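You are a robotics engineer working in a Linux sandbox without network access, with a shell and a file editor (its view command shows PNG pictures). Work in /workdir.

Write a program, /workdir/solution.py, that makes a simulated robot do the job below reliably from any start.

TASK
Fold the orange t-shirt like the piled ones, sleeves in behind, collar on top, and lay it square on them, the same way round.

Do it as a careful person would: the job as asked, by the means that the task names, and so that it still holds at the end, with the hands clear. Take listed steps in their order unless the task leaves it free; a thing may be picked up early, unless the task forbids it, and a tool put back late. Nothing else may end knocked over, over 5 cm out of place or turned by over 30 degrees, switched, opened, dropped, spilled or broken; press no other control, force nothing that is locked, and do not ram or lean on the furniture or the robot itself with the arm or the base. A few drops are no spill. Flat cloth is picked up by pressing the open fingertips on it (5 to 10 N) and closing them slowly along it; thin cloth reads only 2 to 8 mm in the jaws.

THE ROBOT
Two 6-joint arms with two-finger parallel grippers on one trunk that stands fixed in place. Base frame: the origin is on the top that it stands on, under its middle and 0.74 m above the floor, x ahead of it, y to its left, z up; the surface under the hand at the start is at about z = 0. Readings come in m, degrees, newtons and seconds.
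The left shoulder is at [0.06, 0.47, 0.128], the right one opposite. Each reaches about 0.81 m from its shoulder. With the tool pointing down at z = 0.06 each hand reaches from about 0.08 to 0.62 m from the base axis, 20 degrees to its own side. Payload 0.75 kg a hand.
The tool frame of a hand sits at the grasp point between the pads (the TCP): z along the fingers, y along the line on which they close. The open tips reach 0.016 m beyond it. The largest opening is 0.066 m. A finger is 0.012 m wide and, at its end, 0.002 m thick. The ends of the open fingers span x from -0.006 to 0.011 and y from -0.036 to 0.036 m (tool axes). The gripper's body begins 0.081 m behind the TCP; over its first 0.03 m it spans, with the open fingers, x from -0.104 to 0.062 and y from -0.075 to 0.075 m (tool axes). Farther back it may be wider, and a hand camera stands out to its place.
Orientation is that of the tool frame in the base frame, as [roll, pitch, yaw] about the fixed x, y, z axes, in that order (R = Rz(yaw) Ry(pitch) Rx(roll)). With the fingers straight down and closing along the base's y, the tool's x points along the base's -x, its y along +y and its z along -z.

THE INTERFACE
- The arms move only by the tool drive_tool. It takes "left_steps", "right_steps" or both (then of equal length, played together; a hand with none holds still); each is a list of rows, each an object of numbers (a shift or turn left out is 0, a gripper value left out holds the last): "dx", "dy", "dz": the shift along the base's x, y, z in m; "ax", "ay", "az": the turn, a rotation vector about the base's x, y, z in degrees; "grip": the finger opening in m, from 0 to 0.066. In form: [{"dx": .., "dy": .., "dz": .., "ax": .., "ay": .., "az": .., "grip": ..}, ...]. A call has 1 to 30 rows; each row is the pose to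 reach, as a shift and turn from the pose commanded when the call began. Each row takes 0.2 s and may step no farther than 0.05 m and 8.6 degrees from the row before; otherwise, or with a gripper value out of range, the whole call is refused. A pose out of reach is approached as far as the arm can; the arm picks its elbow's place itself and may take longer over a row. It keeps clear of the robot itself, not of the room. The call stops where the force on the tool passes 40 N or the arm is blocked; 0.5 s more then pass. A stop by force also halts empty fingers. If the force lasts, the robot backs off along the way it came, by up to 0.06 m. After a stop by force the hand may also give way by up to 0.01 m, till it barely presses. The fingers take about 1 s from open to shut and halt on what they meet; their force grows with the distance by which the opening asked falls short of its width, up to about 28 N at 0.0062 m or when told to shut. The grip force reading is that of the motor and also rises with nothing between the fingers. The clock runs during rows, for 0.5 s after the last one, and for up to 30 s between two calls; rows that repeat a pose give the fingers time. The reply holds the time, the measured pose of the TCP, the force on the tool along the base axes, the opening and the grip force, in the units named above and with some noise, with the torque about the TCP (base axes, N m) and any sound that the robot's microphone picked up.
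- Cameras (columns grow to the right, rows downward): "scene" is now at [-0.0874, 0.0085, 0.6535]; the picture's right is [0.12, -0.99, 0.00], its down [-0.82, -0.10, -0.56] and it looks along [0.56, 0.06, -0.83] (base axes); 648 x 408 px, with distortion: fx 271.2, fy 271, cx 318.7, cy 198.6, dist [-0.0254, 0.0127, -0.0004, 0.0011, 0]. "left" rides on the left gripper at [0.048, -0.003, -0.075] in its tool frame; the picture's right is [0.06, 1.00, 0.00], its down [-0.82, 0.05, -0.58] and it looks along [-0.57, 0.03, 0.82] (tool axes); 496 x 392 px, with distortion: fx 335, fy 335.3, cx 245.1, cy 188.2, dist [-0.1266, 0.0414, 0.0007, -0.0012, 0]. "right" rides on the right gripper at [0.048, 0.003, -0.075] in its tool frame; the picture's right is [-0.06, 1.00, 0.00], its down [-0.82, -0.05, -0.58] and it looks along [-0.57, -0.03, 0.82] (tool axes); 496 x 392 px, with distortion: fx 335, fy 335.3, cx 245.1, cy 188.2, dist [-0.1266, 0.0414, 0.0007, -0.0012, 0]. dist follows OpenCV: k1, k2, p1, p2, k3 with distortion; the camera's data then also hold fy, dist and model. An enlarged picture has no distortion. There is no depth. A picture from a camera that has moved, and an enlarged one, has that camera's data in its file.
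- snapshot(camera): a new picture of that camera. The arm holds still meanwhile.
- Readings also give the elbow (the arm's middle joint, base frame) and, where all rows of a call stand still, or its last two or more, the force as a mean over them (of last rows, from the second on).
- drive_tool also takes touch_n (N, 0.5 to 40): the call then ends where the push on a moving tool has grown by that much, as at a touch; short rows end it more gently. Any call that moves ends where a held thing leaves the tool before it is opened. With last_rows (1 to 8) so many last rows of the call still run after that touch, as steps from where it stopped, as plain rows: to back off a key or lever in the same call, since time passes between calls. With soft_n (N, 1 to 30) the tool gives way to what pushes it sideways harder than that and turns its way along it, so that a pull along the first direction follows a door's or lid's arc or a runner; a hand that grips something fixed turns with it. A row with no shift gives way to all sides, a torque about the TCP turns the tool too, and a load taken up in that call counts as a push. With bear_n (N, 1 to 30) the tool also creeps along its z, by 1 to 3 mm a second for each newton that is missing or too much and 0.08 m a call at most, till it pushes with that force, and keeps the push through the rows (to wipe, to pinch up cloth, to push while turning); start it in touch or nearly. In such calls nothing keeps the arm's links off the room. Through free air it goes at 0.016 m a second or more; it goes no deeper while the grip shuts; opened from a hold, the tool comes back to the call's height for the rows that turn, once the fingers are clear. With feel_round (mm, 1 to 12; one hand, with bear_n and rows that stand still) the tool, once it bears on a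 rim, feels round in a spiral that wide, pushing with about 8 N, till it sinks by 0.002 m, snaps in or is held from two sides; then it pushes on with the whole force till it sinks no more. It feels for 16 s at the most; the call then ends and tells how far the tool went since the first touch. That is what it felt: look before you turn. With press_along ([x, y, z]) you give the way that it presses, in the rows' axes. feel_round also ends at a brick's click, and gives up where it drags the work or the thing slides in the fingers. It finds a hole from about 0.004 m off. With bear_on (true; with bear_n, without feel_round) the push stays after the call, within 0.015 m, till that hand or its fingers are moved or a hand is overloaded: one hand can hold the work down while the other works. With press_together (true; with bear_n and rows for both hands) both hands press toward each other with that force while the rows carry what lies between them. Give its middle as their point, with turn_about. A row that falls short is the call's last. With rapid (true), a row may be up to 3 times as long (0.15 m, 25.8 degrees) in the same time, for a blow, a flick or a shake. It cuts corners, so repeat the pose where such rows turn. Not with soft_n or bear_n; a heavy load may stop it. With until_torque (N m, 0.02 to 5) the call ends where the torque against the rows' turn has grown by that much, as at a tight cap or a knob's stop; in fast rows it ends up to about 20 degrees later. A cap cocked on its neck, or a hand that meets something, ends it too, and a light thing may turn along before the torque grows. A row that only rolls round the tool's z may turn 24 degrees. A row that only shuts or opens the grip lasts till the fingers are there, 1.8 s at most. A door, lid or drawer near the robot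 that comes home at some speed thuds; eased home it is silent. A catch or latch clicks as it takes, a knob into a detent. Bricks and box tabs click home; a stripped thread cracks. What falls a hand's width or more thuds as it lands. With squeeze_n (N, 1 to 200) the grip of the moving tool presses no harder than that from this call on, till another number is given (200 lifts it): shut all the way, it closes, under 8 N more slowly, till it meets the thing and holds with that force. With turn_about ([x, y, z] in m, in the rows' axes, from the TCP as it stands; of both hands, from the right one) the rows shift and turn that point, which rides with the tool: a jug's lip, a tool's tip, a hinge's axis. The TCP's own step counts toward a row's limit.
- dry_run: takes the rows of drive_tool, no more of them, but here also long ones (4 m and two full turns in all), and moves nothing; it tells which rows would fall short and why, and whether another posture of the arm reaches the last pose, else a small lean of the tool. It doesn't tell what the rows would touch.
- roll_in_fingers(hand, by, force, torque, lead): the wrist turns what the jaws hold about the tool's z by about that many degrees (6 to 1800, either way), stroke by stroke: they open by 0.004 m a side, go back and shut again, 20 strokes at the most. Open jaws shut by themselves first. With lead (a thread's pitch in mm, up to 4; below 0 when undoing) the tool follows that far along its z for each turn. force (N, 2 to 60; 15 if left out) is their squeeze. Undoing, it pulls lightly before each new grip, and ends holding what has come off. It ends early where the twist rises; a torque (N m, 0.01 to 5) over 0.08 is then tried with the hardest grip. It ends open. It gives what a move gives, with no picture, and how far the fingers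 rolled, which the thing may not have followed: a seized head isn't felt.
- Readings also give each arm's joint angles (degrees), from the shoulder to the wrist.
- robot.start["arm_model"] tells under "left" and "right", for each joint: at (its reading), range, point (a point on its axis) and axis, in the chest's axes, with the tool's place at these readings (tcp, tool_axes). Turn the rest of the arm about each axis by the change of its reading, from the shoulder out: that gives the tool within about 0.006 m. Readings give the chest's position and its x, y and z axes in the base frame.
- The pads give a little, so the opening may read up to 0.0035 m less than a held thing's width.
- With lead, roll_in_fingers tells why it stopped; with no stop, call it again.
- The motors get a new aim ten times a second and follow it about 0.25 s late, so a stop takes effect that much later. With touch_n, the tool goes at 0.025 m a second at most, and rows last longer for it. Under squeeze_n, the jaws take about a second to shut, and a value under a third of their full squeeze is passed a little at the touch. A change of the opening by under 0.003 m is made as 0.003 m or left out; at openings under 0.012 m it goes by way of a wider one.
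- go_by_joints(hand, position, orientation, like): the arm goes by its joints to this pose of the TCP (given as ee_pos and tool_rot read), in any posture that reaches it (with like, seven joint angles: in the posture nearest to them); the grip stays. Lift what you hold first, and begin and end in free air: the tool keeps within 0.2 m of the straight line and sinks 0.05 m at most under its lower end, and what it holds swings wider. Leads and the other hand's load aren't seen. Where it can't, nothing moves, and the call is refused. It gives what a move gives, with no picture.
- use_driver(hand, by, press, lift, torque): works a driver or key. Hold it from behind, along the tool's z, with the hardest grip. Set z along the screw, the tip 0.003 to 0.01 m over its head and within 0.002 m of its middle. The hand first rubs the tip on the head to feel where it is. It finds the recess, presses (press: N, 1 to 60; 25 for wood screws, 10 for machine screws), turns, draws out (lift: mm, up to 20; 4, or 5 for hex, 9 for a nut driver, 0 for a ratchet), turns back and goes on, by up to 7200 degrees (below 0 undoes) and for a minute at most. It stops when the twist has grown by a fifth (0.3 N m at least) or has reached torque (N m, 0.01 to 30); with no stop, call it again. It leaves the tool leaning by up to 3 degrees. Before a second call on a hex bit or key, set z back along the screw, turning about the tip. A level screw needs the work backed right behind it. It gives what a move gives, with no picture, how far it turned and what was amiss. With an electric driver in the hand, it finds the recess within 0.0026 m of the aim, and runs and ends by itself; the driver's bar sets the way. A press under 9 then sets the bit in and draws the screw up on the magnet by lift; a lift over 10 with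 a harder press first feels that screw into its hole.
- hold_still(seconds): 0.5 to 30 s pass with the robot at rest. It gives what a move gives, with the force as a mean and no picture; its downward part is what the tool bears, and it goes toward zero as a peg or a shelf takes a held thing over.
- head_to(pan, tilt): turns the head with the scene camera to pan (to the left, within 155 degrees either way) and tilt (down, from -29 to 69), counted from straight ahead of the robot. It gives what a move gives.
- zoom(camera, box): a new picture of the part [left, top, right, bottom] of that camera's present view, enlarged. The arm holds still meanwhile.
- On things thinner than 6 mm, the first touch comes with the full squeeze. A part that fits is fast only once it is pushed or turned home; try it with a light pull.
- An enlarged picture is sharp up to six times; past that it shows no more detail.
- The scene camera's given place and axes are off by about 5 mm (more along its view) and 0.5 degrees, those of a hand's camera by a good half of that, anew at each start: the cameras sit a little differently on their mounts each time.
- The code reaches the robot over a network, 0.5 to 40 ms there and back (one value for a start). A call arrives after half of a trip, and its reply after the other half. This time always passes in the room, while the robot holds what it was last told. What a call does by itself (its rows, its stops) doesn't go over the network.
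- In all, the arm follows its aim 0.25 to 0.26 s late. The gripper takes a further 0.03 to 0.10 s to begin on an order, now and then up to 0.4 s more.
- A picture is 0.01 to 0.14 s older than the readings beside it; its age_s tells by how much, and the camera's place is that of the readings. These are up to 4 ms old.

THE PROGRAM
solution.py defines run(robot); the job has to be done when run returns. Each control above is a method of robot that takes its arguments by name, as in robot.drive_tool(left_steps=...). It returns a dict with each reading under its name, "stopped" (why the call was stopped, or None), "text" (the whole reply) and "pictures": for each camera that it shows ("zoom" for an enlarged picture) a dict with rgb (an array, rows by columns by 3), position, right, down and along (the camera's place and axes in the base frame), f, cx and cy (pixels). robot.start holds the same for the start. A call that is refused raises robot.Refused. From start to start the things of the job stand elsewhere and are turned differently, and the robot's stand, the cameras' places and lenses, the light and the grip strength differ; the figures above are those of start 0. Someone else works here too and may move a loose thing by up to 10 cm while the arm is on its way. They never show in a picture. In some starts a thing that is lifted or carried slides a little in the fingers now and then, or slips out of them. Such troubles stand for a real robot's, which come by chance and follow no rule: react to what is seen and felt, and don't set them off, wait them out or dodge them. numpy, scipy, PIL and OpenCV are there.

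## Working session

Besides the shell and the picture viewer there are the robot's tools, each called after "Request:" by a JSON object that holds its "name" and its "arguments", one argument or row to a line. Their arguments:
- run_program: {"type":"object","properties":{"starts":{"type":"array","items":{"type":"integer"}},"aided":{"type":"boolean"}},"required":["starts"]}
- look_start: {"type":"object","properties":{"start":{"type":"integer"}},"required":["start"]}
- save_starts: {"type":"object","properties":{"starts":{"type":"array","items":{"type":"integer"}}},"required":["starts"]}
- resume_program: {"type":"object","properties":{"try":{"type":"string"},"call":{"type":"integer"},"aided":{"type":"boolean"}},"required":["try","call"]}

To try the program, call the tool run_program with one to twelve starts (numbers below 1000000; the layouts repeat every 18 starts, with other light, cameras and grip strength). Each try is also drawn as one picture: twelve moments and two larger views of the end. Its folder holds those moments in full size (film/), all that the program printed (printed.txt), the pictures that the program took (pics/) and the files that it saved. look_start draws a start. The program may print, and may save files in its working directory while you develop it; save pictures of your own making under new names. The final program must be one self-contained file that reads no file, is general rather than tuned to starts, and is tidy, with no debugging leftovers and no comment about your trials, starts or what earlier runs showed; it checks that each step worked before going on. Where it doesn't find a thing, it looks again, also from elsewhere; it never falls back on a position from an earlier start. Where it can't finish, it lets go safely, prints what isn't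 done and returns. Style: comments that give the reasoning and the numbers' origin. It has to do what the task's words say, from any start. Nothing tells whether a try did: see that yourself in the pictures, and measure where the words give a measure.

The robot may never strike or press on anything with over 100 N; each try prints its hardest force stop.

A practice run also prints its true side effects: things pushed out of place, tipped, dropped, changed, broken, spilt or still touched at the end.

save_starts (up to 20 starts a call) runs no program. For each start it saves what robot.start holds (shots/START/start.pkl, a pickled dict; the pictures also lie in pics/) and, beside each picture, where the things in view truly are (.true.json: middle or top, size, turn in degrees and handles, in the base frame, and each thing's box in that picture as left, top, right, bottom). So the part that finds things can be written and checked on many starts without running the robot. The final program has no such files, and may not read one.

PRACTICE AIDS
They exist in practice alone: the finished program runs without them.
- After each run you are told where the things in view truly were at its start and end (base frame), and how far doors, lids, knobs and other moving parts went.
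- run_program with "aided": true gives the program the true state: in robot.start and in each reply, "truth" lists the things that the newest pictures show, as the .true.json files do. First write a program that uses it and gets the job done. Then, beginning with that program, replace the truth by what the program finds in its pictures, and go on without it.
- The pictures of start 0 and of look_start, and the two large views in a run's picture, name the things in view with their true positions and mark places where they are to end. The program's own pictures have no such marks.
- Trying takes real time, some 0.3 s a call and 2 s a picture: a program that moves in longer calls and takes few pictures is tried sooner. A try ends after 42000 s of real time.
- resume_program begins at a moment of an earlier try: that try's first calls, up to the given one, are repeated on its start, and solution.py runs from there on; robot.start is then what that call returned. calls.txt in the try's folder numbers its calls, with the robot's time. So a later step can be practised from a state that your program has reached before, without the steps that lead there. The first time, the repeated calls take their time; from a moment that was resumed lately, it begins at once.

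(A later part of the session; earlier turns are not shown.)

View /workdir/view/t.png

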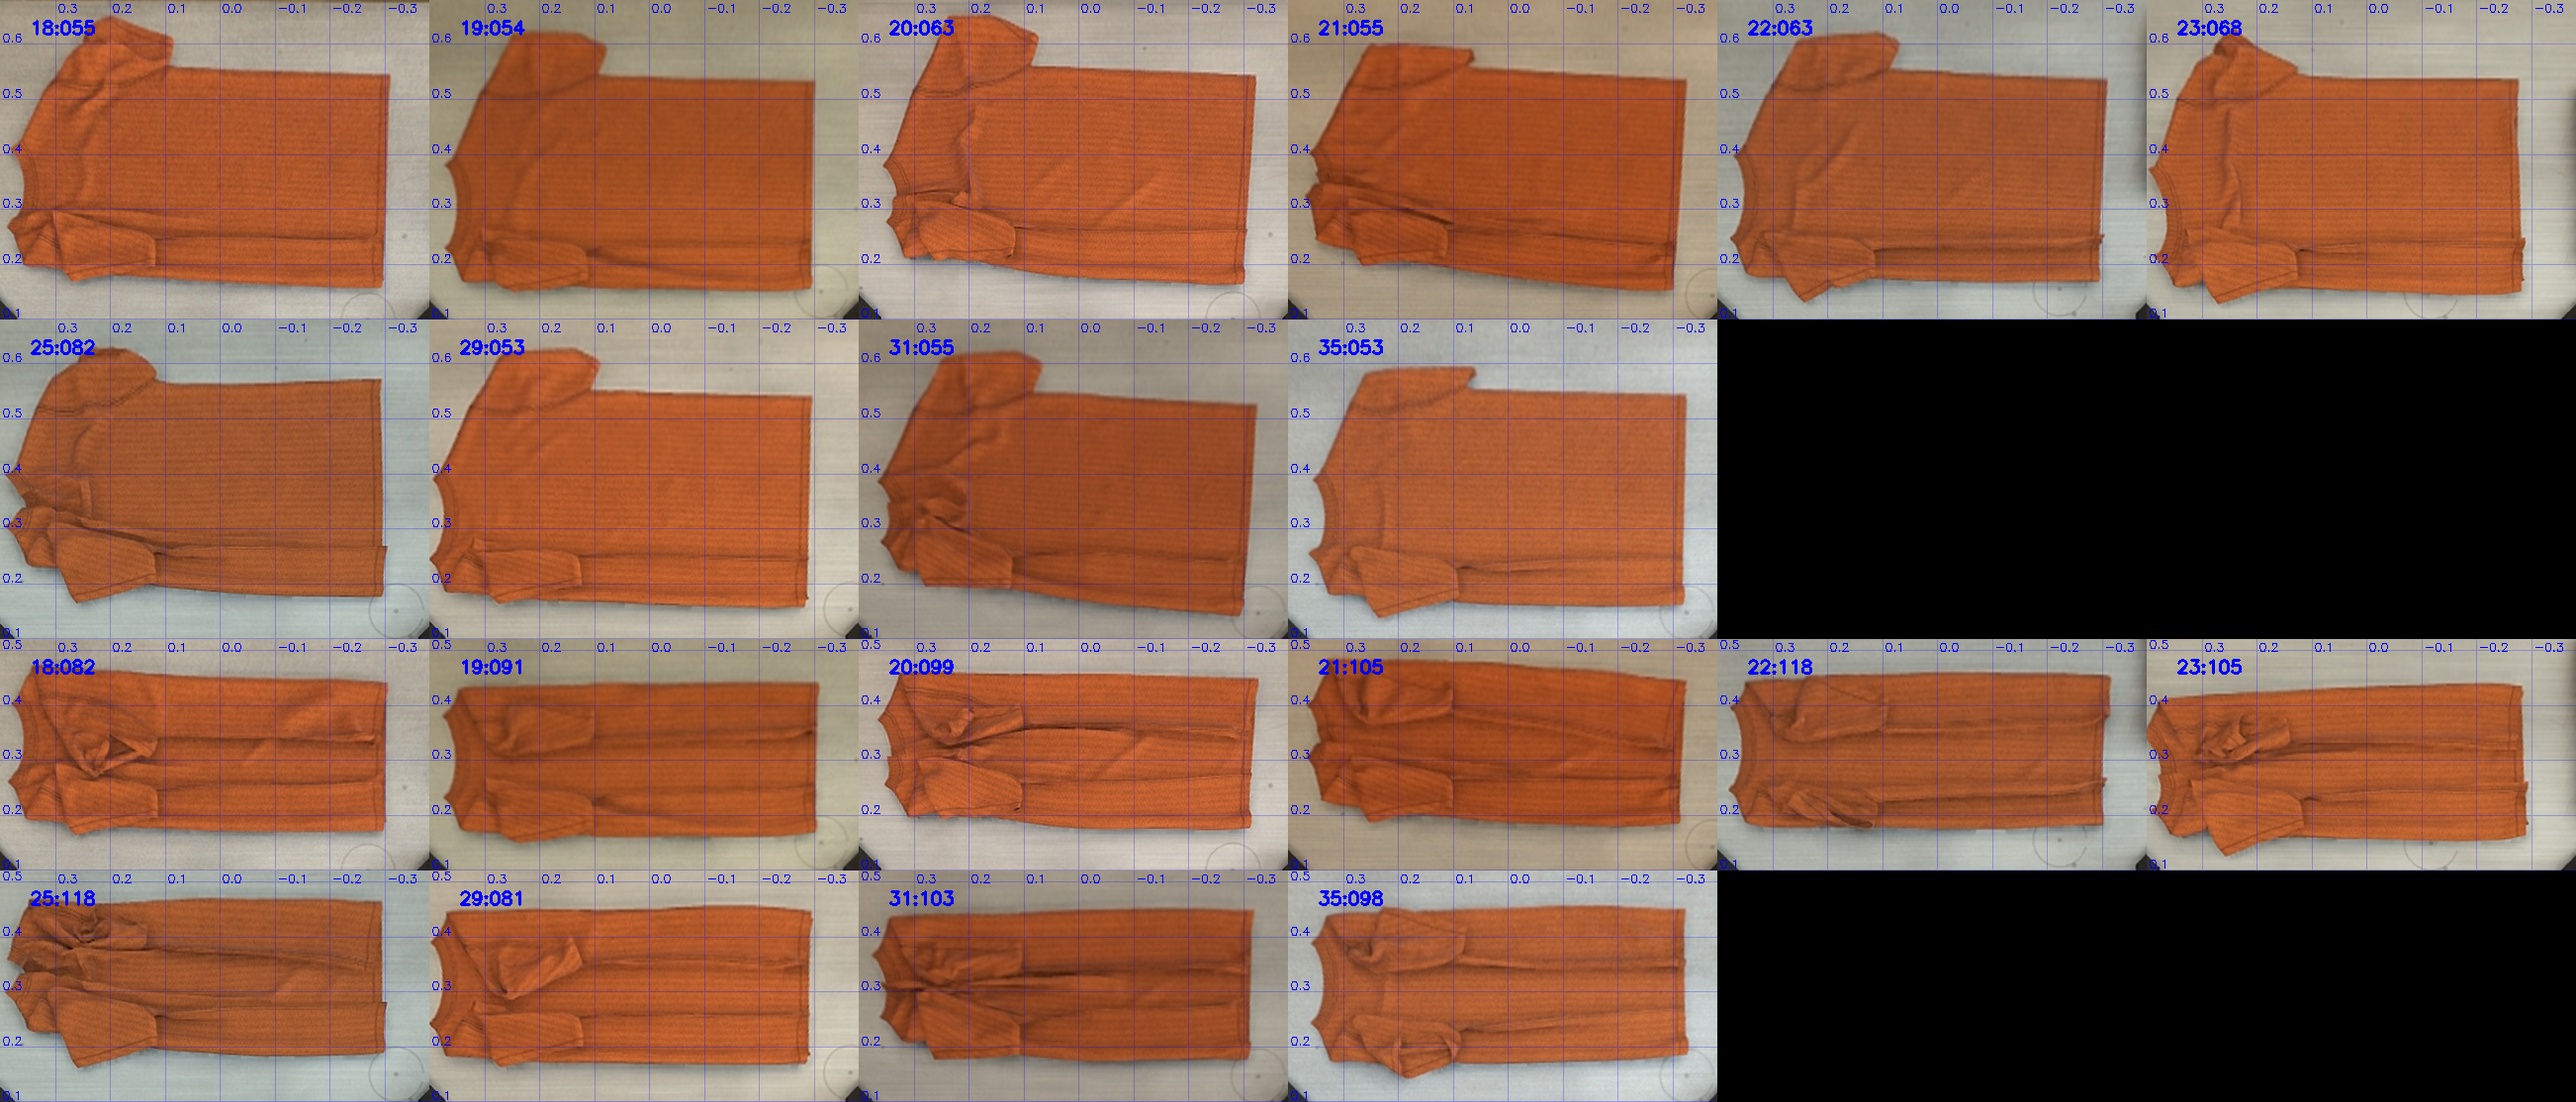

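```bash
cd /workdir; ls; ls dev; wc -l dev/sol.py; sed -n 1,330p dev/sol.py
```

```text
dev
pics
runs
shots
solution.py
start0
view
__pycache__
after.py
feas.py
fin.py
grid.py
lib.py
loosev.py
mock.py
mont.py
own.py
ph.py
piles.py
pushes.py
rig.py
seg0.py
seg1.py
sheet.py
shift.py
sizes.py
slv.py
sol.py
sol_007.py
sol_008.py
sol_009.py
sol_010.py
sol_012.py
sol_014.py
sol_015.py
sol_016.py
sol_017.py
sol_common.py
st.py
t1.py
t2.py
t3.py
t4.py
t5.py
tilts.py
tipcal.py
tipcal2.py
tops.py
util.py
wrap_010.py
wrap_012.py
wrap_013.py
wrap_014.py
wrap_015.py
wrap_016.py
wrap_017.py
1070 dev/sol.py
"""Fold the loose t-shirt like the piled ones and lay it square on them.

The shirt is hung by one long side and laid out on its front, both sides are folded in over its back and the hem is folded up. The
packet is then lifted by its folded end and laid over onto the pile, which brings the collar on top. Only one hand reaches the pile
where it stands, so it is pushed to where both do, and pushed back afterwards.

Lengths are in metres and angles in degrees, in the base frame unless a Frame is named.
"""
import re

import cv2
import numpy as np
from scipy import ndimage, optimize
from scipy.spatial.transform import Rotation, Slerp

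HANDS = ('left', 'right')
UP = np.array([0.0, 0.0, 1.0])
PRESS_DOWN = [0, 0, -1]

# The arm, from its description and its model: TCP to fingertips, TCP to wrist, the length of a link, and the farthest that the wrist
# may be from the shoulder with the elbow still a little bent.
TIP, WRIST, LINK, REACH = 0.016, 0.2, 0.303, 0.575
# The corner of a fingertip on the camera's side, in tool axes.
CORNER = np.array([0.0075, 0.0, TIP])

P = dict(cuff=0.015, bite=0.023, far_u=0.28, far_turn=0.5, apex=0.44, top_pull=1.05, hem_deep=0.026, short=0.056, deep=0.036, sweep=0.035, press=7,
         hem_sweep=0.03, fold_tilt=12, over=0.014, beyond=0.025, end_tilt=16, thin_tilt=2.5, droop=0.08, first=0.386,
         lift=0.015, taut=0.0, extra=0.05, strip=0.276, stretch=0.01, margin=0.06, flare=0, askew=15, pinch=0.635)

# Outlines as the scene camera sees them. LOOSE: the shirt as it is left lying, in three panels with its back up; the origin is its
# right shoulder. PILED: a folded shirt about its middle, x toward the collar. HEAD: how far the shirt's upper edge lies below the
# collar's tips, by distance from the centre line.
LOOSE = np.array([(0.122, -0.158), (0.151, -0.142), (0.125, 0.334), (0.111, 0.421), (0.103, 0.580), (0.080, 0.584),
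                  (-0.033, 0.490), (-0.019, 0.445), (-0.146, 0.432), (-0.140, -0.073), (0.055, -0.096), (0.095, -0.151)])
PILED = np.array([(0.163, 0.084), (0.146, 0.102), (0.142, 0.13), (0.132, 0.137), (-0.182, 0.134), (-0.182, -0.138), (0.135, -0.141),
                  (0.145, -0.133), (0.149, -0.08), (0.165, -0.063), (0.152, -0.03), (0.148, 0.01), (0.151, 0.05)])
HEAD = np.array([(0.04, 0.022), (0.077, 0.0), (0.093, 0.017), (0.14, 0.036)])
PILE_HALF = np.array([0.186, 0.143])
PILE_TOP = 0.039
PILE_FOOT = -0.182
SHIRT_LENGTH = 0.69


class Failed(Exception):
    """The job cannot go on."""


class Again(Failed):
    """The step went wrong in a way that letting go and looking again may cure."""


def note(*a):
    print(*a)


def unit(angle):
    return np.array([np.cos(np.radians(angle)), np.sin(np.radians(angle))])


def azimuth(v):
    return float(np.degrees(np.arctan2(v[1], v[0])))


def wrap(angle):
    return (angle + 180.0) % 360.0 - 180.0


def at(xy, z):
    return np.array([xy[0], xy[1], z])


class Frame:
    """A place and a turn on the table."""

    def __init__(self, origin, angle):
        self.origin, self.angle = np.array(origin[:2], float), float(angle)
        self.x, self.y = unit(angle), unit(angle + 90)

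    def world(self, p):
        return self.origin + np.asarray(p, float) @ np.array([self.x, self.y])

    def local(self, p):
        return (np.asarray(p, float)[..., :2] - self.origin) @ np.array([self.x, self.y]).T

    def toward(self, other, part):
        return Frame(self.origin + part * (other.origin - self.origin), self.angle + part * wrap(other.angle - self.angle))

    def near(self, other, distance, angle):
        return np.linalg.norm(other.origin - self.origin) < distance and abs(wrap(other.angle - self.angle)) < angle

    def __repr__(self):
        return f'Frame({np.round(self.origin, 3)}, {self.angle:.1f})'


# ---------------------------------------------------------------- seeing

def project(cam, points):
    """Pixels of points in the base frame; far outside the picture for those that the lens cannot see."""
    d = points - cam['position']
    depth = d @ cam['along']
    depth = np.where(depth > 0.01, depth, np.nan)
    x, y = d @ cam['right'] / depth, d @ cam['down'] / depth
    r2 = x * x + y * y
    if 'dist' in cam:
        k1, k2, p1, p2, k3 = cam['dist']
        s = np.where(r2 < 3.0, 1 + k1 * r2 + k2 * r2 ** 2 + k3 * r2 ** 3, np.nan)
        x, y = x * s + 2 * p1 * x * y + p2 * (r2 + 2 * x * x), y * s + p1 * (r2 + 2 * y * y) + 2 * p2 * x * y
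    uv = np.stack([cam['f'] * x + cam['cx'], cam.get('fy', cam['f']) * y + cam['cy']], -1)
    return np.nan_to_num(uv, nan=-100.0).astype(np.float32)


def mount_error(cam, position, rot, opening):
    """Where a hand's camera truly sits, from its given place and in tool axes, told by where it sees its own black fingertips."""
    grey = cv2.GaussianBlur(cam['rgb'].astype(np.float32), (0, 0), 0.8).max(-1)
    dark = grey < 0.42 * np.percentile(grey, 90)
    corners = position + rot.apply([CORNER + (0, side * (opening / 2 + 0.001), 0) for side in (-1, 1)])
    seen = []
    for (u, v), inward in zip(project(cam, corners).astype(int) - 35, (1, -1)):
        rows, columns = np.nonzero(dark[v:v + 70, u:u + 70])
        if not len(rows):
            return np.zeros(3)
        k = np.argmax(inward * columns - rows)
        seen.append((u + columns[k], v + rows[k]))
    mm = optimize.least_squares(lambda d: (project(cam, corners - d / 1000) - seen).ravel(), np.ones(3), diff_step=0.05).x
    # The mounts differ by a few millimetres; much more means that something else dark was taken for a finger.
    return rot.inv().apply(mm / 1000) if np.linalg.norm(mm) < 10 else np.zeros(3)


class Plan:
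    """A picture redrawn as a map of the level plane at height z, each cell being cloth, bare or unseen."""

    def __init__(self, cam, z, low=(-0.05, -1.0), high=(0.8, 0.9), step=0.002):
        self.z, self.low, self.step, self.eye = z, np.array(low, float), step, np.array(cam['position'][:2])
        x, y = np.meshgrid(np.arange(low[0], high[0], step), np.arange(low[1], high[1], step), indexing='ij')
        self.xy = np.stack([x, y], -1)
        uv = project(cam, np.stack([x, y, np.full_like(x, z)], -1))
        smooth = cv2.GaussianBlur(cam['rgb'].astype(np.float32), (0, 0), 0.8)
        rgb = cv2.remap(smooth, uv[..., 0], uv[..., 1], cv2.INTER_LINEAR)
        # The robot is black, so dark cells count as unseen. The weights of the logarithms sum to zero, which cancels the light's
        # strength, and they put the grey table and the yellow wall on the same side, away from orange.
        self.seen = rgb.max(-1) > 0.42 * np.percentile(smooth.max(-1), 90)
        self.cloth = self.seen & (np.log(rgb + 8) @ [1.0, -1.5, 0.5] > 0.12)

    def index(self, p):
        i = np.rint((np.asarray(p) - self.low) / self.step).astype(int)
        return tuple(np.clip(i[..., k], 0, self.seen.shape[k] - 1) for k in (0, 1))

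    def blobs(self):
        """Masks of the patches of cloth that cover a fifth of a folded shirt or more."""
        labels, count = ndimage.label(ndimage.binary_opening(self.cloth, iterations=1))
        areas = np.bincount(labels.ravel()) * self.step ** 2
        return [ndimage.binary_fill_holes(labels == k) for k in range(1, count + 1) if areas[k] > 0.02]

    def rim(self, mask, facing=None):
        """Points of the outline that no arm hides; with facing, only those that face the camera or only those that do not."""
        hidden = ndimage.binary_dilation(ndimage.binary_opening(~self.seen & ~mask, iterations=3), iterations=4)
        rim = mask & ~ndimage.binary_erosion(mask) & ~hidden
        if facing is not None:
            inward = np.stack(np.gradient(ndimage.gaussian_filter(mask.astype(float), 4)), -1)
            rim &= ((inward * (self.xy - self.eye)).sum(-1) > 0) == facing
        return self.xy[rim]

    def edge(self, p, out, inside=0.04, outside=0.05, mask=None):
        """How far from p, along out, the cloth ends; None unless bare table is seen just beyond it or beyond its shadow."""
        mask = self.cloth if mask is None else mask
        t = np.arange(outside, -inside, -0.001)
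        found = []
        for side in (-0.004, 0.0, 0.004):
            i = self.index(p + side * np.array([-out[1], out[0]]) + t[:, None] * out)
            on, bare = mask[i], self.seen[i] & ~mask[i]
            starts = [k for k in range(4, len(t) - 5) if on[k:k + 5].all() and not on[k - 1]]
            if starts and bare[max(0, starts[0] - 18):starts[0]].sum() >= 3:
                found.append(t[starts[0]])
        return float(np.median(found)) if len(found) >= 2 else None


def outline_distance(polygon, points):
    a, b = polygon, np.roll(polygon, -1, 0)
    d = points[:, None] - a
    t = np.clip((d * (b - a)).sum(-1) / ((b - a) ** 2).sum(-1), 0, 1)
    return np.linalg.norm(d - t[..., None] * (b - a), axis=-1).min(1)


def fit_outline(polygon, rim, angles, centre, weight=1.0):
    """The Frame that lays the polygon on the rim's points, and the share of them that then lie on it."""
    if len(rim) < 50:
        return None, 0.0
    some = slice(None, None, max(1, len(rim) // 300))
    rim, weight = rim[some], np.broadcast_to(weight, len(rim))[some]
    distance = lambda q: outline_distance(polygon, Frame(q, q[2] * 100).local(rim))
    middle = (polygon.max(0) + polygon.min(0)) / 2
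    fits = [optimize.least_squares(lambda q: weight * distance(q), [*(centre - Frame((0, 0), angle).world(middle)), angle / 100],
                                   loss='soft_l1', f_scale=0.004, max_nfev=40) for angle in angles]
    # A fit that has turned far from all the angles tried has matched the wrong sides.
    best = min(fits, key=lambda fit: (np.abs(np.array(angles) - 100 * fit.x[2]).min() > 20, fit.cost)).x
    return Frame(best, wrap(best[2] * 100)), float(np.average(distance(best) < 0.012, weights=weight))


def fit_line(t, value):
    """A straight line through most of the values, leaving out the worst."""
    keep = np.ones(len(t), bool)
    for _ in range(4):
        line = np.polyfit(t[keep], value[keep], 1)
        error = np.abs(np.polyval(line, t) - value)
        keep = error <= max(0.004, np.percentile(error, 70))
    return line


class Shape:
    """The shirt lying flat, at any stage of folding. Its frame's y points to the collar; low and high are the lines of its sides."""

    def __init__(self, plan, mask, collar_about, straight):
        self.plan, self.mask, self.straight = plan, mask, straight
        self.points = plan.xy[mask]
        box = cv2.minAreaRect((self.points * 1000).astype(np.float32))
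        if min(box[1]) < 220:
            raise Failed('the shirt is bunched up')
        self.frame = Frame(self.points.mean(0), collar_about - 90 + ((box[2] - collar_about + 45) % 90 - 45))
        for _ in range(2):
            self.measure()
            self.frame = Frame(self.frame.origin, self.frame.angle - np.degrees(np.arctan((self.low[0] + self.high[0]) / 2)))
        self.measure()

    def profile(self, axis):
        """Stations 4 mm apart along one axis, with the cloth's least and greatest reach along the other."""
        q = self.frame.local(self.points)
        cell = np.rint(q[:, axis] / 0.004).astype(int)
        cells = np.unique(cell)
        return cells * 0.004, ndimage.minimum(q[:, 1 - axis], cell, cells), ndimage.maximum(q[:, 1 - axis], cell, cells)

    def measure(self):
        y, low, high = self.profile(1)
        body = (y > y[0] + 0.04) & (y < y[-1] - 0.08)
        # While the far sleeve is still spread, that side is straight only up to the armpit.
        part = body & (y < y[0] + self.straight)
        self.low, self.high = fit_line(y[body], low[body]), fit_line(y[part], high[part])
        x, foot, head = self.profile(0)
        self.foot = float(np.median(foot))
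        self.area = len(self.points) * self.plan.step ** 2
        # The collar is the pair of peaks, 0.154 apart as in HEAD, that stands highest and has the deepest dip between.
        gap = round(0.154 / 0.004)
        peak = ndimage.maximum_filter1d(head, 5)
        score = [peak[k] + peak[k + gap] - np.median(head[k + 8:k + gap - 8]) for k in range(len(x) - gap)]
        k = int(np.argmax(ndimage.uniform_filter1d(np.array(score), 5, mode='nearest')))
        self.collar = np.array([(x[k] + x[k + gap]) / 2, (peak[k] + peak[k + gap]) / 2])
        self.notch = float(self.collar[1] - np.median(head[k + 8:k + gap - 8]))
        self.length = self.collar[1] - self.foot

    def side(self, sign, y):
        return float(np.polyval(self.high if sign > 0 else self.low, y))

    def width(self, y):
        return self.side(1, y) - self.side(-1, y)

    def outward(self, sign):
        slope = (self.high if sign > 0 else self.low)[0]
        return sign * unit(self.frame.angle - np.degrees(np.arctan(slope)))

    def edge_point(self, sign, y):
        p = self.frame.world((self.side(sign, y), y))
        out = self.outward(sign)
        return p + (self.plan.edge(p, out, mask=self.mask) or 0.0) * out

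    def corner(self, sign):
        """The y at which the foot end meets one side."""
        p = self.edge_point(sign, self.foot + 0.03) - 0.024 * self.outward(sign)
        return self.frame.local(p - (self.plan.edge(p, -self.frame.y, 0.04, 0.1, self.mask) or 0.03) * self.frame.y)[1]

    def __repr__(self):
        c = self.collar
        return (f'Shape {self.frame} length {self.length:.3f} widths {self.width(c[1] - 0.06):.3f} {self.width(self.foot + 0.02):.3f} '
                f'collar->low {c[0] - self.side(-1, c[1] - 0.06):.3f} ->high {self.side(1, c[1] - 0.06) - c[0]:.3f} notch {self.notch:.3f} area {self.area:.3f}')


# ---------------------------------------------------------------- moving

def pointing(yaw):
    """Fingers straight down, the gripper's long side toward yaw and its camera on the other."""
    return Rotation.from_euler('z', yaw, degrees=True) * Rotation.from_euler('y', 180, degrees=True)


def leaned(rot, tilt, toward):
    """rot, tilted so that the fingertips lead in the direction toward."""
    return Rotation.from_rotvec(np.radians(tilt) * at(unit(toward - 90), 0)) * rot


def tcp(tip, rot):
    return tip - rot.apply(TIP * UP), rot


# All the ways in which the tool may be swung off a wished orientation without rolling it, and where its z then points.
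SWINGS = np.stack(np.meshgrid(np.arange(-132, 133, 3), np.arange(-99, 100, 3), [0]), -1).reshape(-1, 3)
SWUNG = Rotation.from_rotvec(SWINGS, degrees=True).apply(UP)


class Arms:
    """Both arms, driven through poses given as (TCP position, Rotation)."""

    def __init__(self, robot):
        self.robot, self.last = robot, robot.start
        chest = np.array(robot.start['chest position'])
        self.shoulder = {h: chest + robot.start['arm_model'][h]['point'][1] for h in HANDS}

    def pos(self, hand):
        return np.array(self.last[hand + '_ee_pos'], float)

    def rot(self, hand):
        return Rotation.from_euler('xyz', self.last[hand + '_tool_rot'], degrees=True)

    def width(self, hand):
        return self.last[hand + '_width']

    def push(self, hand):
        return self.last[hand + '_wrist_force'][2]

    def tip(self, hand):
        return self.pos(hand) + self.rot(hand).apply(TIP * UP)

    def strain(self, hand, tip, along):
        """By how many mm and degrees a pose exceeds the arm's reach and the wrist's bend (22 keeps it off its singular pose)."""
        wrist = tip - (WRIST + TIP) * along - self.shoulder[hand]
        far, flat = np.linalg.norm(wrist, axis=-1), np.linalg.norm(wrist[..., :2], axis=-1)
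        slope = np.arctan2(wrist[..., 2], flat) - np.arccos(np.minimum(1.0, far / (2 * LINK)))
        cosine = np.cos(slope) * (wrist * along)[..., :2].sum(-1) / flat + np.sin(slope) * along[..., 2]
        bend = np.degrees(np.arccos(np.clip(cosine, -1, 1)))
        return np.maximum(0.0, far - REACH) * 1000 + np.maximum(0.0, bend - 116) + np.maximum(0.0, 22 - bend)

    def pose(self, hand, tip, wish, stiff=(1, 3)):
        """The reachable pose with the fingertips at tip that is nearest to wish; stiff prices swings about the tool's x and y."""
        cost = 5 * self.strain(hand, tip, SWUNG @ wish.as_matrix().T) + np.linalg.norm(SWINGS[:, :2] * stiff, axis=1)
```

```bash
cd /workdir; sed -n 330,720p dev/sol.py
```

```text
        cost = 5 * self.strain(hand, tip, SWUNG @ wish.as_matrix().T) + np.linalg.norm(SWINGS[:, :2] * stiff, axis=1)
        return tcp(tip, wish * Rotation.from_rotvec(SWINGS[np.argmin(cost)], degrees=True))

    def touching(self, hand, xy, wish):
        """An orientation for xy on the table, swung only about the line of the fingertips, so that both still touch."""
        rot = self.pose(hand, at(xy, 0.04), wish, (1000, 1))[1]
        along = rot.apply(UP)
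        if self.strain(hand, at(xy, 0.04), along) > 15 or along[2] > -0.55:
            raise Failed('the shirt is out of reach')
        return rot

    def shifted(self, hands, shift):
        return {h: self.pose(h, self.tip(h) + shift, self.rot(h), (1, 1)) for h in hands}

    def drive(self, rows, **options):
        try:
            self.last = self.robot.drive_tool(**{h + '_steps': r for h, r in rows.items()}, **options)
        except self.robot.Refused as refusal:
            note('  REFUSED', refusal)
            self.last = dict(self.robot.hold_still(seconds=0.5), stopped=str(refusal))
        return self.last['stopped']

    def still(self, hands, rows, **options):
        return self.drive({h: rows for h in hands}, **options)

    def rows(self, path, speed):
        """Rows from the measured pose through the path's stops, each with the number of stops that are done after it.

        The robot adds them to the commanded pose, which takes out the sag that the soft joints have just now.
        """
        start = now = {h: (self.pos(h), self.rot(h)) for h in path[0]}
        for k, stop in enumerate(path):
            # A row lasts 0.2 s and may turn 8.6 degrees.
            count = max(max(np.linalg.norm(stop[h][0] - now[h][0]) / (0.2 * speed),
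                            np.degrees((stop[h][1] * now[h][1].inv()).magnitude()) / 8.0) for h in now)
            turn = {h: Slerp([0, 1], Rotation.concatenate([now[h][1], stop[h][1]])) for h in now}
            for f in np.linspace(0, 1, max(1, int(np.ceil(count))) + 1)[1:]:
                values = {h: (*(now[h][0] + f * (stop[h][0] - now[h][0]) - start[h][0]),
                              *(turn[h](f) * start[h][1].inv()).as_rotvec(degrees=True)) for h in now}
                yield k + int(f), {h: dict(zip(('dx', 'dy', 'dz', 'ax', 'ay', 'az'), map(float, v))) for h, v in values.items()}
            now = stop

    def follow(self, path, speed=0.2, grip=None, **options):
        """Go through the path's stops (a pose for each moving hand); returns why the robot stopped, or None."""
        fingers = {} if grip is None else {'grip': grip}
        fell_short = False
        while path:
            done, rows = zip(*list(self.rows(path, speed))[:30])
            if self.drive({h: [{**row[h], **fingers} for row in rows] for h in path[0]}, **options):
                return self.last['stopped']
            # A row out of reach ends the call. Its stop is tried once more from there, and then left out.
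            short = re.search(r'out of reach[^\n]*?row (\d+)', self.last['text'])
            reached = done[min(int(short[1]), len(done)) - 1] if short else done[-1]
            path = path[max(reached, 1 if short and fell_short else 0):]
            fell_short = bool(short)
        return None


# ---------------------------------------------------------------- steering the pile

def arc(pose, length, bend):
    """Where a pile at (x, y, angle) ends when it is pushed sideways by length (to its left if above 0), bending by radians a metre.

    Its side stays flush with the two fingertips, so it runs like a cart and has to be steered like one.
    """
    turn = bend * length
    chord, mean = length * np.sinc(turn / 2 / np.pi), np.radians(pose[2]) + turn / 2
    return pose[0] - chord * np.sin(mean), pose[1] + chord * np.cos(mean), pose[2] + np.degrees(turn)


def crowding(pose, plate):
    """By how much a pile comes nearer than 0.135 to the middle of the right arm's plate (radius 0.115) or leaves the table."""
    c, s = np.cos(np.radians(pose[2])), np.sin(np.radians(pose[2]))
    dx, dy = plate[0] - pose[0], plate[1] - pose[1]
    gap = np.hypot(np.maximum(np.abs(dx * c + dy * s) - PILE_HALF[0], 0), np.maximum(np.abs(dy * c - dx * s) - PILE_HALF[1], 0))
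    return np.maximum.reduce([0.135 - gap, pose[0] - 0.51, 0.34 - pose[0], pose[1] + 0.135, -0.72 - pose[1], 0 * gap])


def plan_push(pile, miss, plate):
    """The first of at most two arcs (length, bend) that bring miss(x, y, angle) well under 1."""
    length, bend = (g.ravel() for g in np.meshgrid(np.r_[-0.3:-0.02:0.015, 0.03:0.301:0.015, 0.0], np.linspace(-2.4, 2.4, 25)))
    start = (*pile.origin, pile.angle)
    middle = [v[:, None] for v in arc(start, length, bend)]
    # Few, short and straight pushes are the surest. Crowding is dear, beyond what the pile has where it stands.
    price = 0.5 * (length != 0) + np.abs(length) * (0.3 + 0.1 * bend ** 2) + length ** 2
    crowded = lambda pose: np.maximum.reduce([crowding(arc(pose, f * length, bend), plate) for f in (0.25, 0.5, 0.75, 1)])
    dear = lambda pose: price + 300 * np.maximum(crowded(pose) - crowding(start, plate), 0)
    cost = dear(start) + (dear(middle) + 2 * np.maximum(miss(*arc(middle, length, bend)), 0.4)).min(1)
    k = np.argmin(np.where(length == 0, np.inf, cost))
    return float(length[k]), float(bend[k])


def around(goal, distance, angle):
    """A measure of the pile's pose that is under 1 near goal."""
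    return lambda x, y, turn: np.maximum(np.hypot(x - goal.origin[0], y - goal.origin[1]) / distance, np.abs(turn - goal.angle) / angle)


def in_reach_of_both(x, y, turn):
    """Under 1 where the left hand reaches over the pile's collar and the right one, at its foot, is clear of the camera's post."""
    least, most = 0.347 + 0.0018 * turn, 0.39 + 0.004 * turn + 0.65 * (y + 0.15)
    return np.maximum.reduce([1 + (least - x) / 0.025, 1 + (x - most) / 0.025, np.abs(y + 0.162) / 0.03, np.abs(turn - 11) / 13])


# ---------------------------------------------------------------- the job

class Grip:
    """A place on the cloth's edge to be taken between one finger on the cloth and one on the table.

    out points off the cloth there; near a corner, end points to the other edge, which is kept margin away. The inner finger lands
    deep inside. tilt raises it by the cloth's thickness, so that the outer one scrapes the table and gets under the edge.
    """

    def __init__(self, point, out, wish, end=None, margin=0.018, deep=0.026, tilt=None, inset=0.04, exact=False):
        self.point, self.out, self.wish, self.end = np.array(point), out, wish, end
        self.margin, self.deep, self.tilt, self.inset, self.exact = margin, deep, P['thin_tilt'] if tilt is None else tilt, inset, exact


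class Job:
    def __init__(self, robot):
        self.robot, self.arms = robot, Arms(robot)
        self.pile = None
        self.home = None
        self.pile_top = PILE_TOP
        self.sight = None
        self.view = {}
        self.mount = {h: mount_error(robot.start['pictures'][h], self.arms.pos(h), self.arms.rot(h), self.arms.width(h)) for h in HANDS}
        note('mount', self.mount)
        # By how much the pile ends turned beyond the pushing hand's reading, for pushes to its left and right; learnt as it goes.
        self.veer = {1: 2.0, -1: 0.0}

    # ------------------------------------------------------------ looking

    def picture(self, camera='scene'):
        return self.robot.snapshot(camera=camera)['pictures'][camera]

    def close_up(self, hand, point, z=0.006):
        cam = self.picture(hand)
        self.view[hand] = dict(cam, position=cam['position'] + self.arms.rot(hand).apply(self.mount[hand]))
        return Plan(self.view[hand], z, point - 0.14, point + 0.14, 0.001)

    def find_pile(self):
        """Measure the pile. The outline that faces the camera is the lowest shirt's rounded edge; the rest is the edge of its top."""
        near = np.array([0.4, -0.6]) if self.pile is None else self.pile.origin
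        angles = np.arange(-30, 31, 15) if self.pile is None else self.pile.angle + np.array([-15, 0, 15])
        for pan in (0.6 * azimuth(near), azimuth(near), 0.3 * azimuth(near)):
            self.robot.head_to(pan=pan, tilt=46)
            cam = self.picture()
            plans = Plan(cam, 0.012), Plan(cam, self.pile_top)
            masks = [min(plan.blobs(), key=lambda b: np.linalg.norm(plan.xy[b].mean(0) - near), default=None) for plan in plans]
            if masks[0] is None or masks[1] is None:
                continue
            low, top = plans[0].rim(masks[0], True), plans[1].rim(masks[1], False)
            centre = plans[1].xy[masks[1]].mean(0)
            fit, share = fit_outline(PILED, np.r_[low, top], angles, centre, np.r_[np.ones(len(low)), np.full(len(top), 0.25)])
            if share > 0.45:
                self.pile, self.sight = fit, (plans[0], masks[0])
                self.top_shirt = fit_outline(PILED, top, [fit.angle], centre)[0] or fit
                note('pile', self.pile, round(share, 2), 'top', self.top_shirt, getattr(self.robot, 'piles', ''))
                return self.pile
        raise Failed('the pile cannot be made out')

    def shirt(self, z):
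        """The map and the mask of the largest patch of cloth that is not the pile."""
        for pan in (0, 20, -15):
            self.robot.head_to(pan=pan, tilt=50)
            plan = Plan(self.picture(), z)
            blobs = [b for b in plan.blobs() if np.linalg.norm(plan.xy[b].mean(0) - self.pile.origin) > 0.2]
            if blobs:
                self.sight = plan, max(blobs, key=np.sum)
                return self.sight
        raise Failed('the shirt is not to be seen')

    def loose_shirt(self):
        plan, mask = self.shirt(0.006)
        frame, share = fit_outline(LOOSE, plan.rim(mask), range(-60, 61, 30), plan.xy[mask].mean(0))
        note('loose', frame, share)
        if share < 0.7:
            raise Failed('the loose shirt cannot be made out')
        return frame

    def shape(self, collar_about, z=0.006, straight=1.0):
        shape = Shape(*self.shirt(z), collar_about, straight)
        note(shape)
        if hasattr(self.robot, 'report'):
            self.robot.report()
        return shape

    def unmoved(self):
        """Just before a touch: has cloth appeared beside the thing last measured, where the table was bare?"""
        before, mask = self.sight
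        distance = ndimage.distance_transform_edt(~mask) * before.step
        bare = before.seen & (ndimage.distance_transform_edt(~before.cloth) * before.step > 0.008) & (distance < 0.1)
        new = ndimage.binary_opening(Plan(self.picture(), before.z).cloth & bare, iterations=1)
        if new.sum() * before.step ** 2 > 0.0012:
            note('  MOVED', new.sum() * before.step ** 2)
            raise Again('things keep being moved')

    # ------------------------------------------------------------ handling

    def park(self, hands=HANDS):
        """Hands up and over their own shoulders, out of the scene camera's view of the table."""
        arms = self.arms
        rise = {h: arms.pose(h, at(arms.tip(h), max(arms.tip(h)[2], 0.12)), arms.rot(h), (1, 1)) for h in hands}
        # From close to the robot the straight way would graze the arm's own foot.
        short = 0.21 - min(rise[h][0][0] for h in hands)
        out = {h: arms.pose(h, at(arms.tip(h) + (short, 0, 0), max(arms.tip(h)[2], 0.12)), rise[h][1], (1, 1)) for h in hands}
        away = {h: (np.array([0.24, 0.56 if h == 'left' else -0.56, 0.3]), pointing(0)) for h in hands}
        arms.follow([rise, out, away] if short > 0.01 else [rise, away], speed=0.24)

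    def bear(self, hands, force, rows=5):
        """Creep down until the fingers press with about that force."""
        arms = self.arms
        for _ in range(3):
            arms.still(hands, [{}] * rows, bear_n=force, press_along=PRESS_DOWN)
            if all(0.5 * force < arms.push(h) < force + 6 for h in hands):
                return
            rows = 3

    def slide(self, now, goal, spots, top=0.012, spread=0.0):
        """Press on the cloth at spots (in now) and slide it over the smooth table to goal, drawing the hands apart by spread."""
        arms = self.arms
        poses = lambda z: {h: arms.pose(h, at(now.world(spots[h]), z), pointing(now.angle), (1, 1)) for h in spots}
        arms.follow([poses(top + 0.045)], speed=0.24, grip=0.012)
        self.unmoved()
        arms.follow([poses(top - 0.002)])
        self.bear(spots, 3, 6)
        held = {h: now.local(arms.tip(h)) for h in spots}
        apart = {h: spread / 2 * unit(azimuth(held[h] - np.mean(list(held.values()), 0))) for h in spots}
        path = []
        for f in (0.25, 0.5, 0.75, 1):
            frame = now.toward(goal, f)
            path.append({h: arms.pose(h, at(frame.world(held[h] + min(1, 2 * f) * apart[h]), arms.tip(h)[2]), pointing(frame.angle), (1, 1))
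                         for h in spots})
        arms.follow(path, speed=0.15, bear_n=3, press_along=PRESS_DOWN)
        self.park()

    @staticmethod
    def viewing(xy, z, rot):
        """Where the fingertips stand, at height z, for the hand's camera to have xy between them in its picture."""
        eye, ray = rot.apply([0.048, 0, -0.075 - TIP]), rot.apply([-0.45, 0, 0.89])
        ahead = (eye - ray * (z + eye[2]) / ray[2])[:2]
        return at(xy - ahead * min(1.0, 0.05 / max(np.linalg.norm(ahead), 1e-6)), z)

    def aim(self, grips, opening, check):
        """Find each grip's edge with the hand's own camera, from two heights; returns the places and turns for the fingertips.

        The hand truly points some degrees off its reading. That makes the edge seem to shift between the two pictures, taken 0.1 apart
        along the fingers, and so the shift tells the tilt to take out.
        """
        arms = self.arms
        centre = lambda g: g.point + (opening / 2 - g.deep) * g.out
        probe = lambda g: g.point - (0.0 if g.end is None else max(0.0, 0.03 - g.margin) * g.end)
        rot = {h: arms.touching(h, centre(g), leaned(g.wish, g.tilt, azimuth(-g.out))) for h, g in grips.items()}
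        # A far corner has to be in the picture too.
        corner = lambda g: g.point + max(0.0, g.margin - 0.03) * (0.0 if g.end is None else g.end)
        view = lambda h: self.viewing(centre(grips[h]) + 0.6 * (corner(grips[h]) - grips[h].point), 0.04, rot[h])
        arms.follow([{h: arms.pose(h, view(h) - 0.1 * rot[h].apply(UP), rot[h], (1, 1)) for h in grips}], speed=0.24, grip=0.066)
        if check:
            self.unmoved()
        far = {}
        for h, g in grips.items():
            plan = self.close_up(h, g.point)
            along = None if g.end is None else plan.edge(g.point - g.inset * g.out, g.end, 0.08 - g.margin, 0.06 + g.margin)
            if along is not None and abs(along - g.margin) > 0.012:
                g.point = g.point + (along - g.margin) * g.end
            far[h] = plan.edge(probe(g), g.out, 0.065, 0.06)
            g.point = g.point + (far[h] or 0.0) * g.out
            note('  far', h, along and round(along, 4), far[h] and round(far[h], 4))
        arms.follow([{h: arms.pose(h, view(h), rot[h], (1, 1)) for h in grips}], speed=0.24)
        poses = {}
        for h, g in grips.items():
            plan = self.close_up(h, g.point)
            near = plan.edge(probe(g), g.out, 0.035, 0.04)
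            if near is None and far[h] is None:
                raise Again('the edge of the cloth is not where it was seen')
            slope = 0.0 if None in (near, far[h]) else float(np.clip(-near / 0.1, -0.12, 0.12))
            g.point = g.point + (near or 0.0) * g.out
            along = None if g.end is None else plan.edge(g.point - (g.deep - 0.008) * g.out, g.end, 0.04 - g.margin, 0.04 + g.margin)
            if along is not None:
                g.point = g.point + (along - g.margin) * g.end
            note('  aim', h, 'near', near and round(near, 4), 'tilt', round(np.degrees(slope), 1), 'along', along and round(along, 4))
            poses[h] = (centre(g) - 0.036 * slope * g.out, leaned(rot[h], np.degrees(slope), azimuth(g.out)))
        return poses

    def off_corner(self, hand, grip, opening):
        """The shift that fingers resting beside a corner still lack.

        A leaning hand's camera looks so flatly at the table that each millimetre by which the hand's height is misread moves the
        corner by two. The touch tells that height, so the last picture is read again with it.
        """
        finger = self.arms.pos(hand) + self.arms.rot(hand).apply(CORNER)
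        plan = Plan(self.view[hand], finger[2] + 0.003, finger[:2] - 0.14, finger[:2] + 0.14, 0.001)
        along = plan.edge(finger[:2] - 0.012 * grip.out, grip.end, 0.04, 0.07)
        shift = (0.0 if along is None else along - grip.margin) * grip.end
        across = plan.edge(finger[:2] + shift - 0.005 * grip.end, grip.out, 0.02, 0.03)
        note('  off corner', along, across)
        return shift + (0.0 if across is None else across + opening / 2 - grip.deep) * grip.out

    def touch_down(self, grips, poses, opening):
        arms = self.arms
        down = lambda z: [{h: tcp(at(xy, z + opening / 2 * np.radians(grips[h].tilt)), rot) for h, (xy, rot) in poses.items()}]
        arms.follow(down(0.03), speed=0.1, grip=opening)
        arms.follow(down(0.003), speed=0.1)
        self.bear(grips, P['press'], 4)
        for h in (h for h in grips if grips[h].exact):
            for _ in range(2):
                shift = self.off_corner(h, grips[h], opening)
                if np.linalg.norm(shift) < 0.005:
                    break
                tip, rot = arms.tip(h) + at(shift, 0), poses[h][1]
                arms.follow([arms.shifted([h], 0.05 * UP)], speed=0.15)
                arms.follow([{h: tcp(tip + 0.02 * UP, rot)}], speed=0.1)
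                arms.follow([{h: tcp(tip, rot)}], speed=0.1)
                self.bear([h], P['press'], 4)

    def grasp(self, grips, check=True):
        arms = self.arms
        # After a miss: first a deeper bite, then less tilt, then more.
        for deeper, steeper in ((0, 0), (0.006, 0), (0, -3), (0.004, 6)):
            for g in grips.values():
                g.deep, g.tilt = g.deep + deeper, g.tilt + steeper
            opening = max(g.deep for g in grips.values()) + 0.014
            self.touch_down(grips, self.aim(grips, opening, check), opening)
            before, check = {h: arms.tip(h) for h in grips}, False
            if arms.still(grips, [{'grip': 0.0}], bear_n=P['press'], press_along=PRESS_DOWN):
                arms.still(grips, [{'grip': 0.0}])
            for h in grips:
                self.picture(h)
            # Thin cloth reads 2 mm or more.
            grips = {h: g for h, g in grips.items() if arms.width(h) < 0.0008}
            if not grips:
                return
            for h, g in grips.items():
                # A hand that was drawn off the cloth as it shut stood on its outer finger alone.
                if (arms.tip(h) - before[h])[:2] @ g.out > 0.15 * opening:
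                    g.tilt -= 5
                note('  MISSED', h, g.tilt)
            arms.follow([arms.shifted(grips, 0.05 * UP)])
        raise Again('the fingers do not get hold of the cloth')

    def carry(self, path, speed=0.2):
        arms = self.arms
        # A stop with the cloth still in the fingers is passing: the last stop is made for once more.
        for stops in (path, path[-1:]):
            stopped = arms.follow(stops, speed=speed)
            if any(arms.width(h) < 0.0008 for h in path[0]):
                raise Again('the cloth slipped out of the fingers')
            if not stopped:
                return
        raise Again(stopped)

    def release(self, hands, sweep=None):
        """Let go. With sweep, the half-open fingers first leave toward the cloth's edge, which strokes the bite out flat."""
        arms = self.arms
        arms.still(hands, [{'grip': 0.035 if sweep is None else 0.02}])
        if sweep is None:
            arms.follow([{h: arms.pose(h, arms.tip(h) - arms.rot(h).apply(0.05 * UP) + 0.02 * UP, arms.rot(h), (1, 1)) for h in hands}], grip=0.035)
        else:
            arms.follow([arms.shifted(hands, sweep)], speed=0.1)
            arms.follow([arms.shifted(hands, 0.06 * UP)], grip=0.035)
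        self.park(hands)

    def widths(self, line, low, high, stations):
        """The width of the cloth as a straight line over y in line, from its edges near x = low and high; None if too few show."""
        plan = Plan(self.picture(), 0.008)
        sides = []
        for x, sign in ((low, -1), (high, 1)):
            found = [(y, plan.edge(line.world((x, y)), sign * line.x, 0.06, 0.09)) for y in stations]
            found = np.array([(y, x + sign * beyond) for y, beyond in found if beyond is not None])
            note('  side', np.round(found.T, 3).tolist())
            if len(found) < len(stations) / 2:
                return None
            sides.append(fit_line(*found.T))
        return sides[1] - sides[0]

    # ------------------------------------------------------------ moving the pile

    def shove(self, length, bend):
        """Push the pile along one arc with the open fingers flat against its side."""
        arms, way = self.arms, np.sign(length)
        start = (*self.pile.origin, self.pile.angle)
        pile = lambda travel: Frame(arc(start, travel, bend)[:2], arc(start, travel, bend)[2])
        stretch = lambda hand, xy: np.linalg.norm(xy - arms.shoulder[hand][:2])
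        # The soft arm trails its aim by the 0.006.
        beside = lambda travel, lever, gap: pile(travel).world((lever, -way * (PILE_HALF[1] - 0.006 + gap)))
        # Friction under the pile asks for a lever of its mean radius squared, 0.015, for each unit of bend. The push is steady as long
        # as that point lies between the fingertips, which leaves 0.02 to spare where the reach is short.
        lever = 0.018 * bend - 0.005
        if stretch('right', beside(0, lever, 0.04)) > 0.56:
            lever -= 0.015
        # A hand that leans out to reach would hang its body on the pile, so there the left one pushes first, fingertips leading.
```

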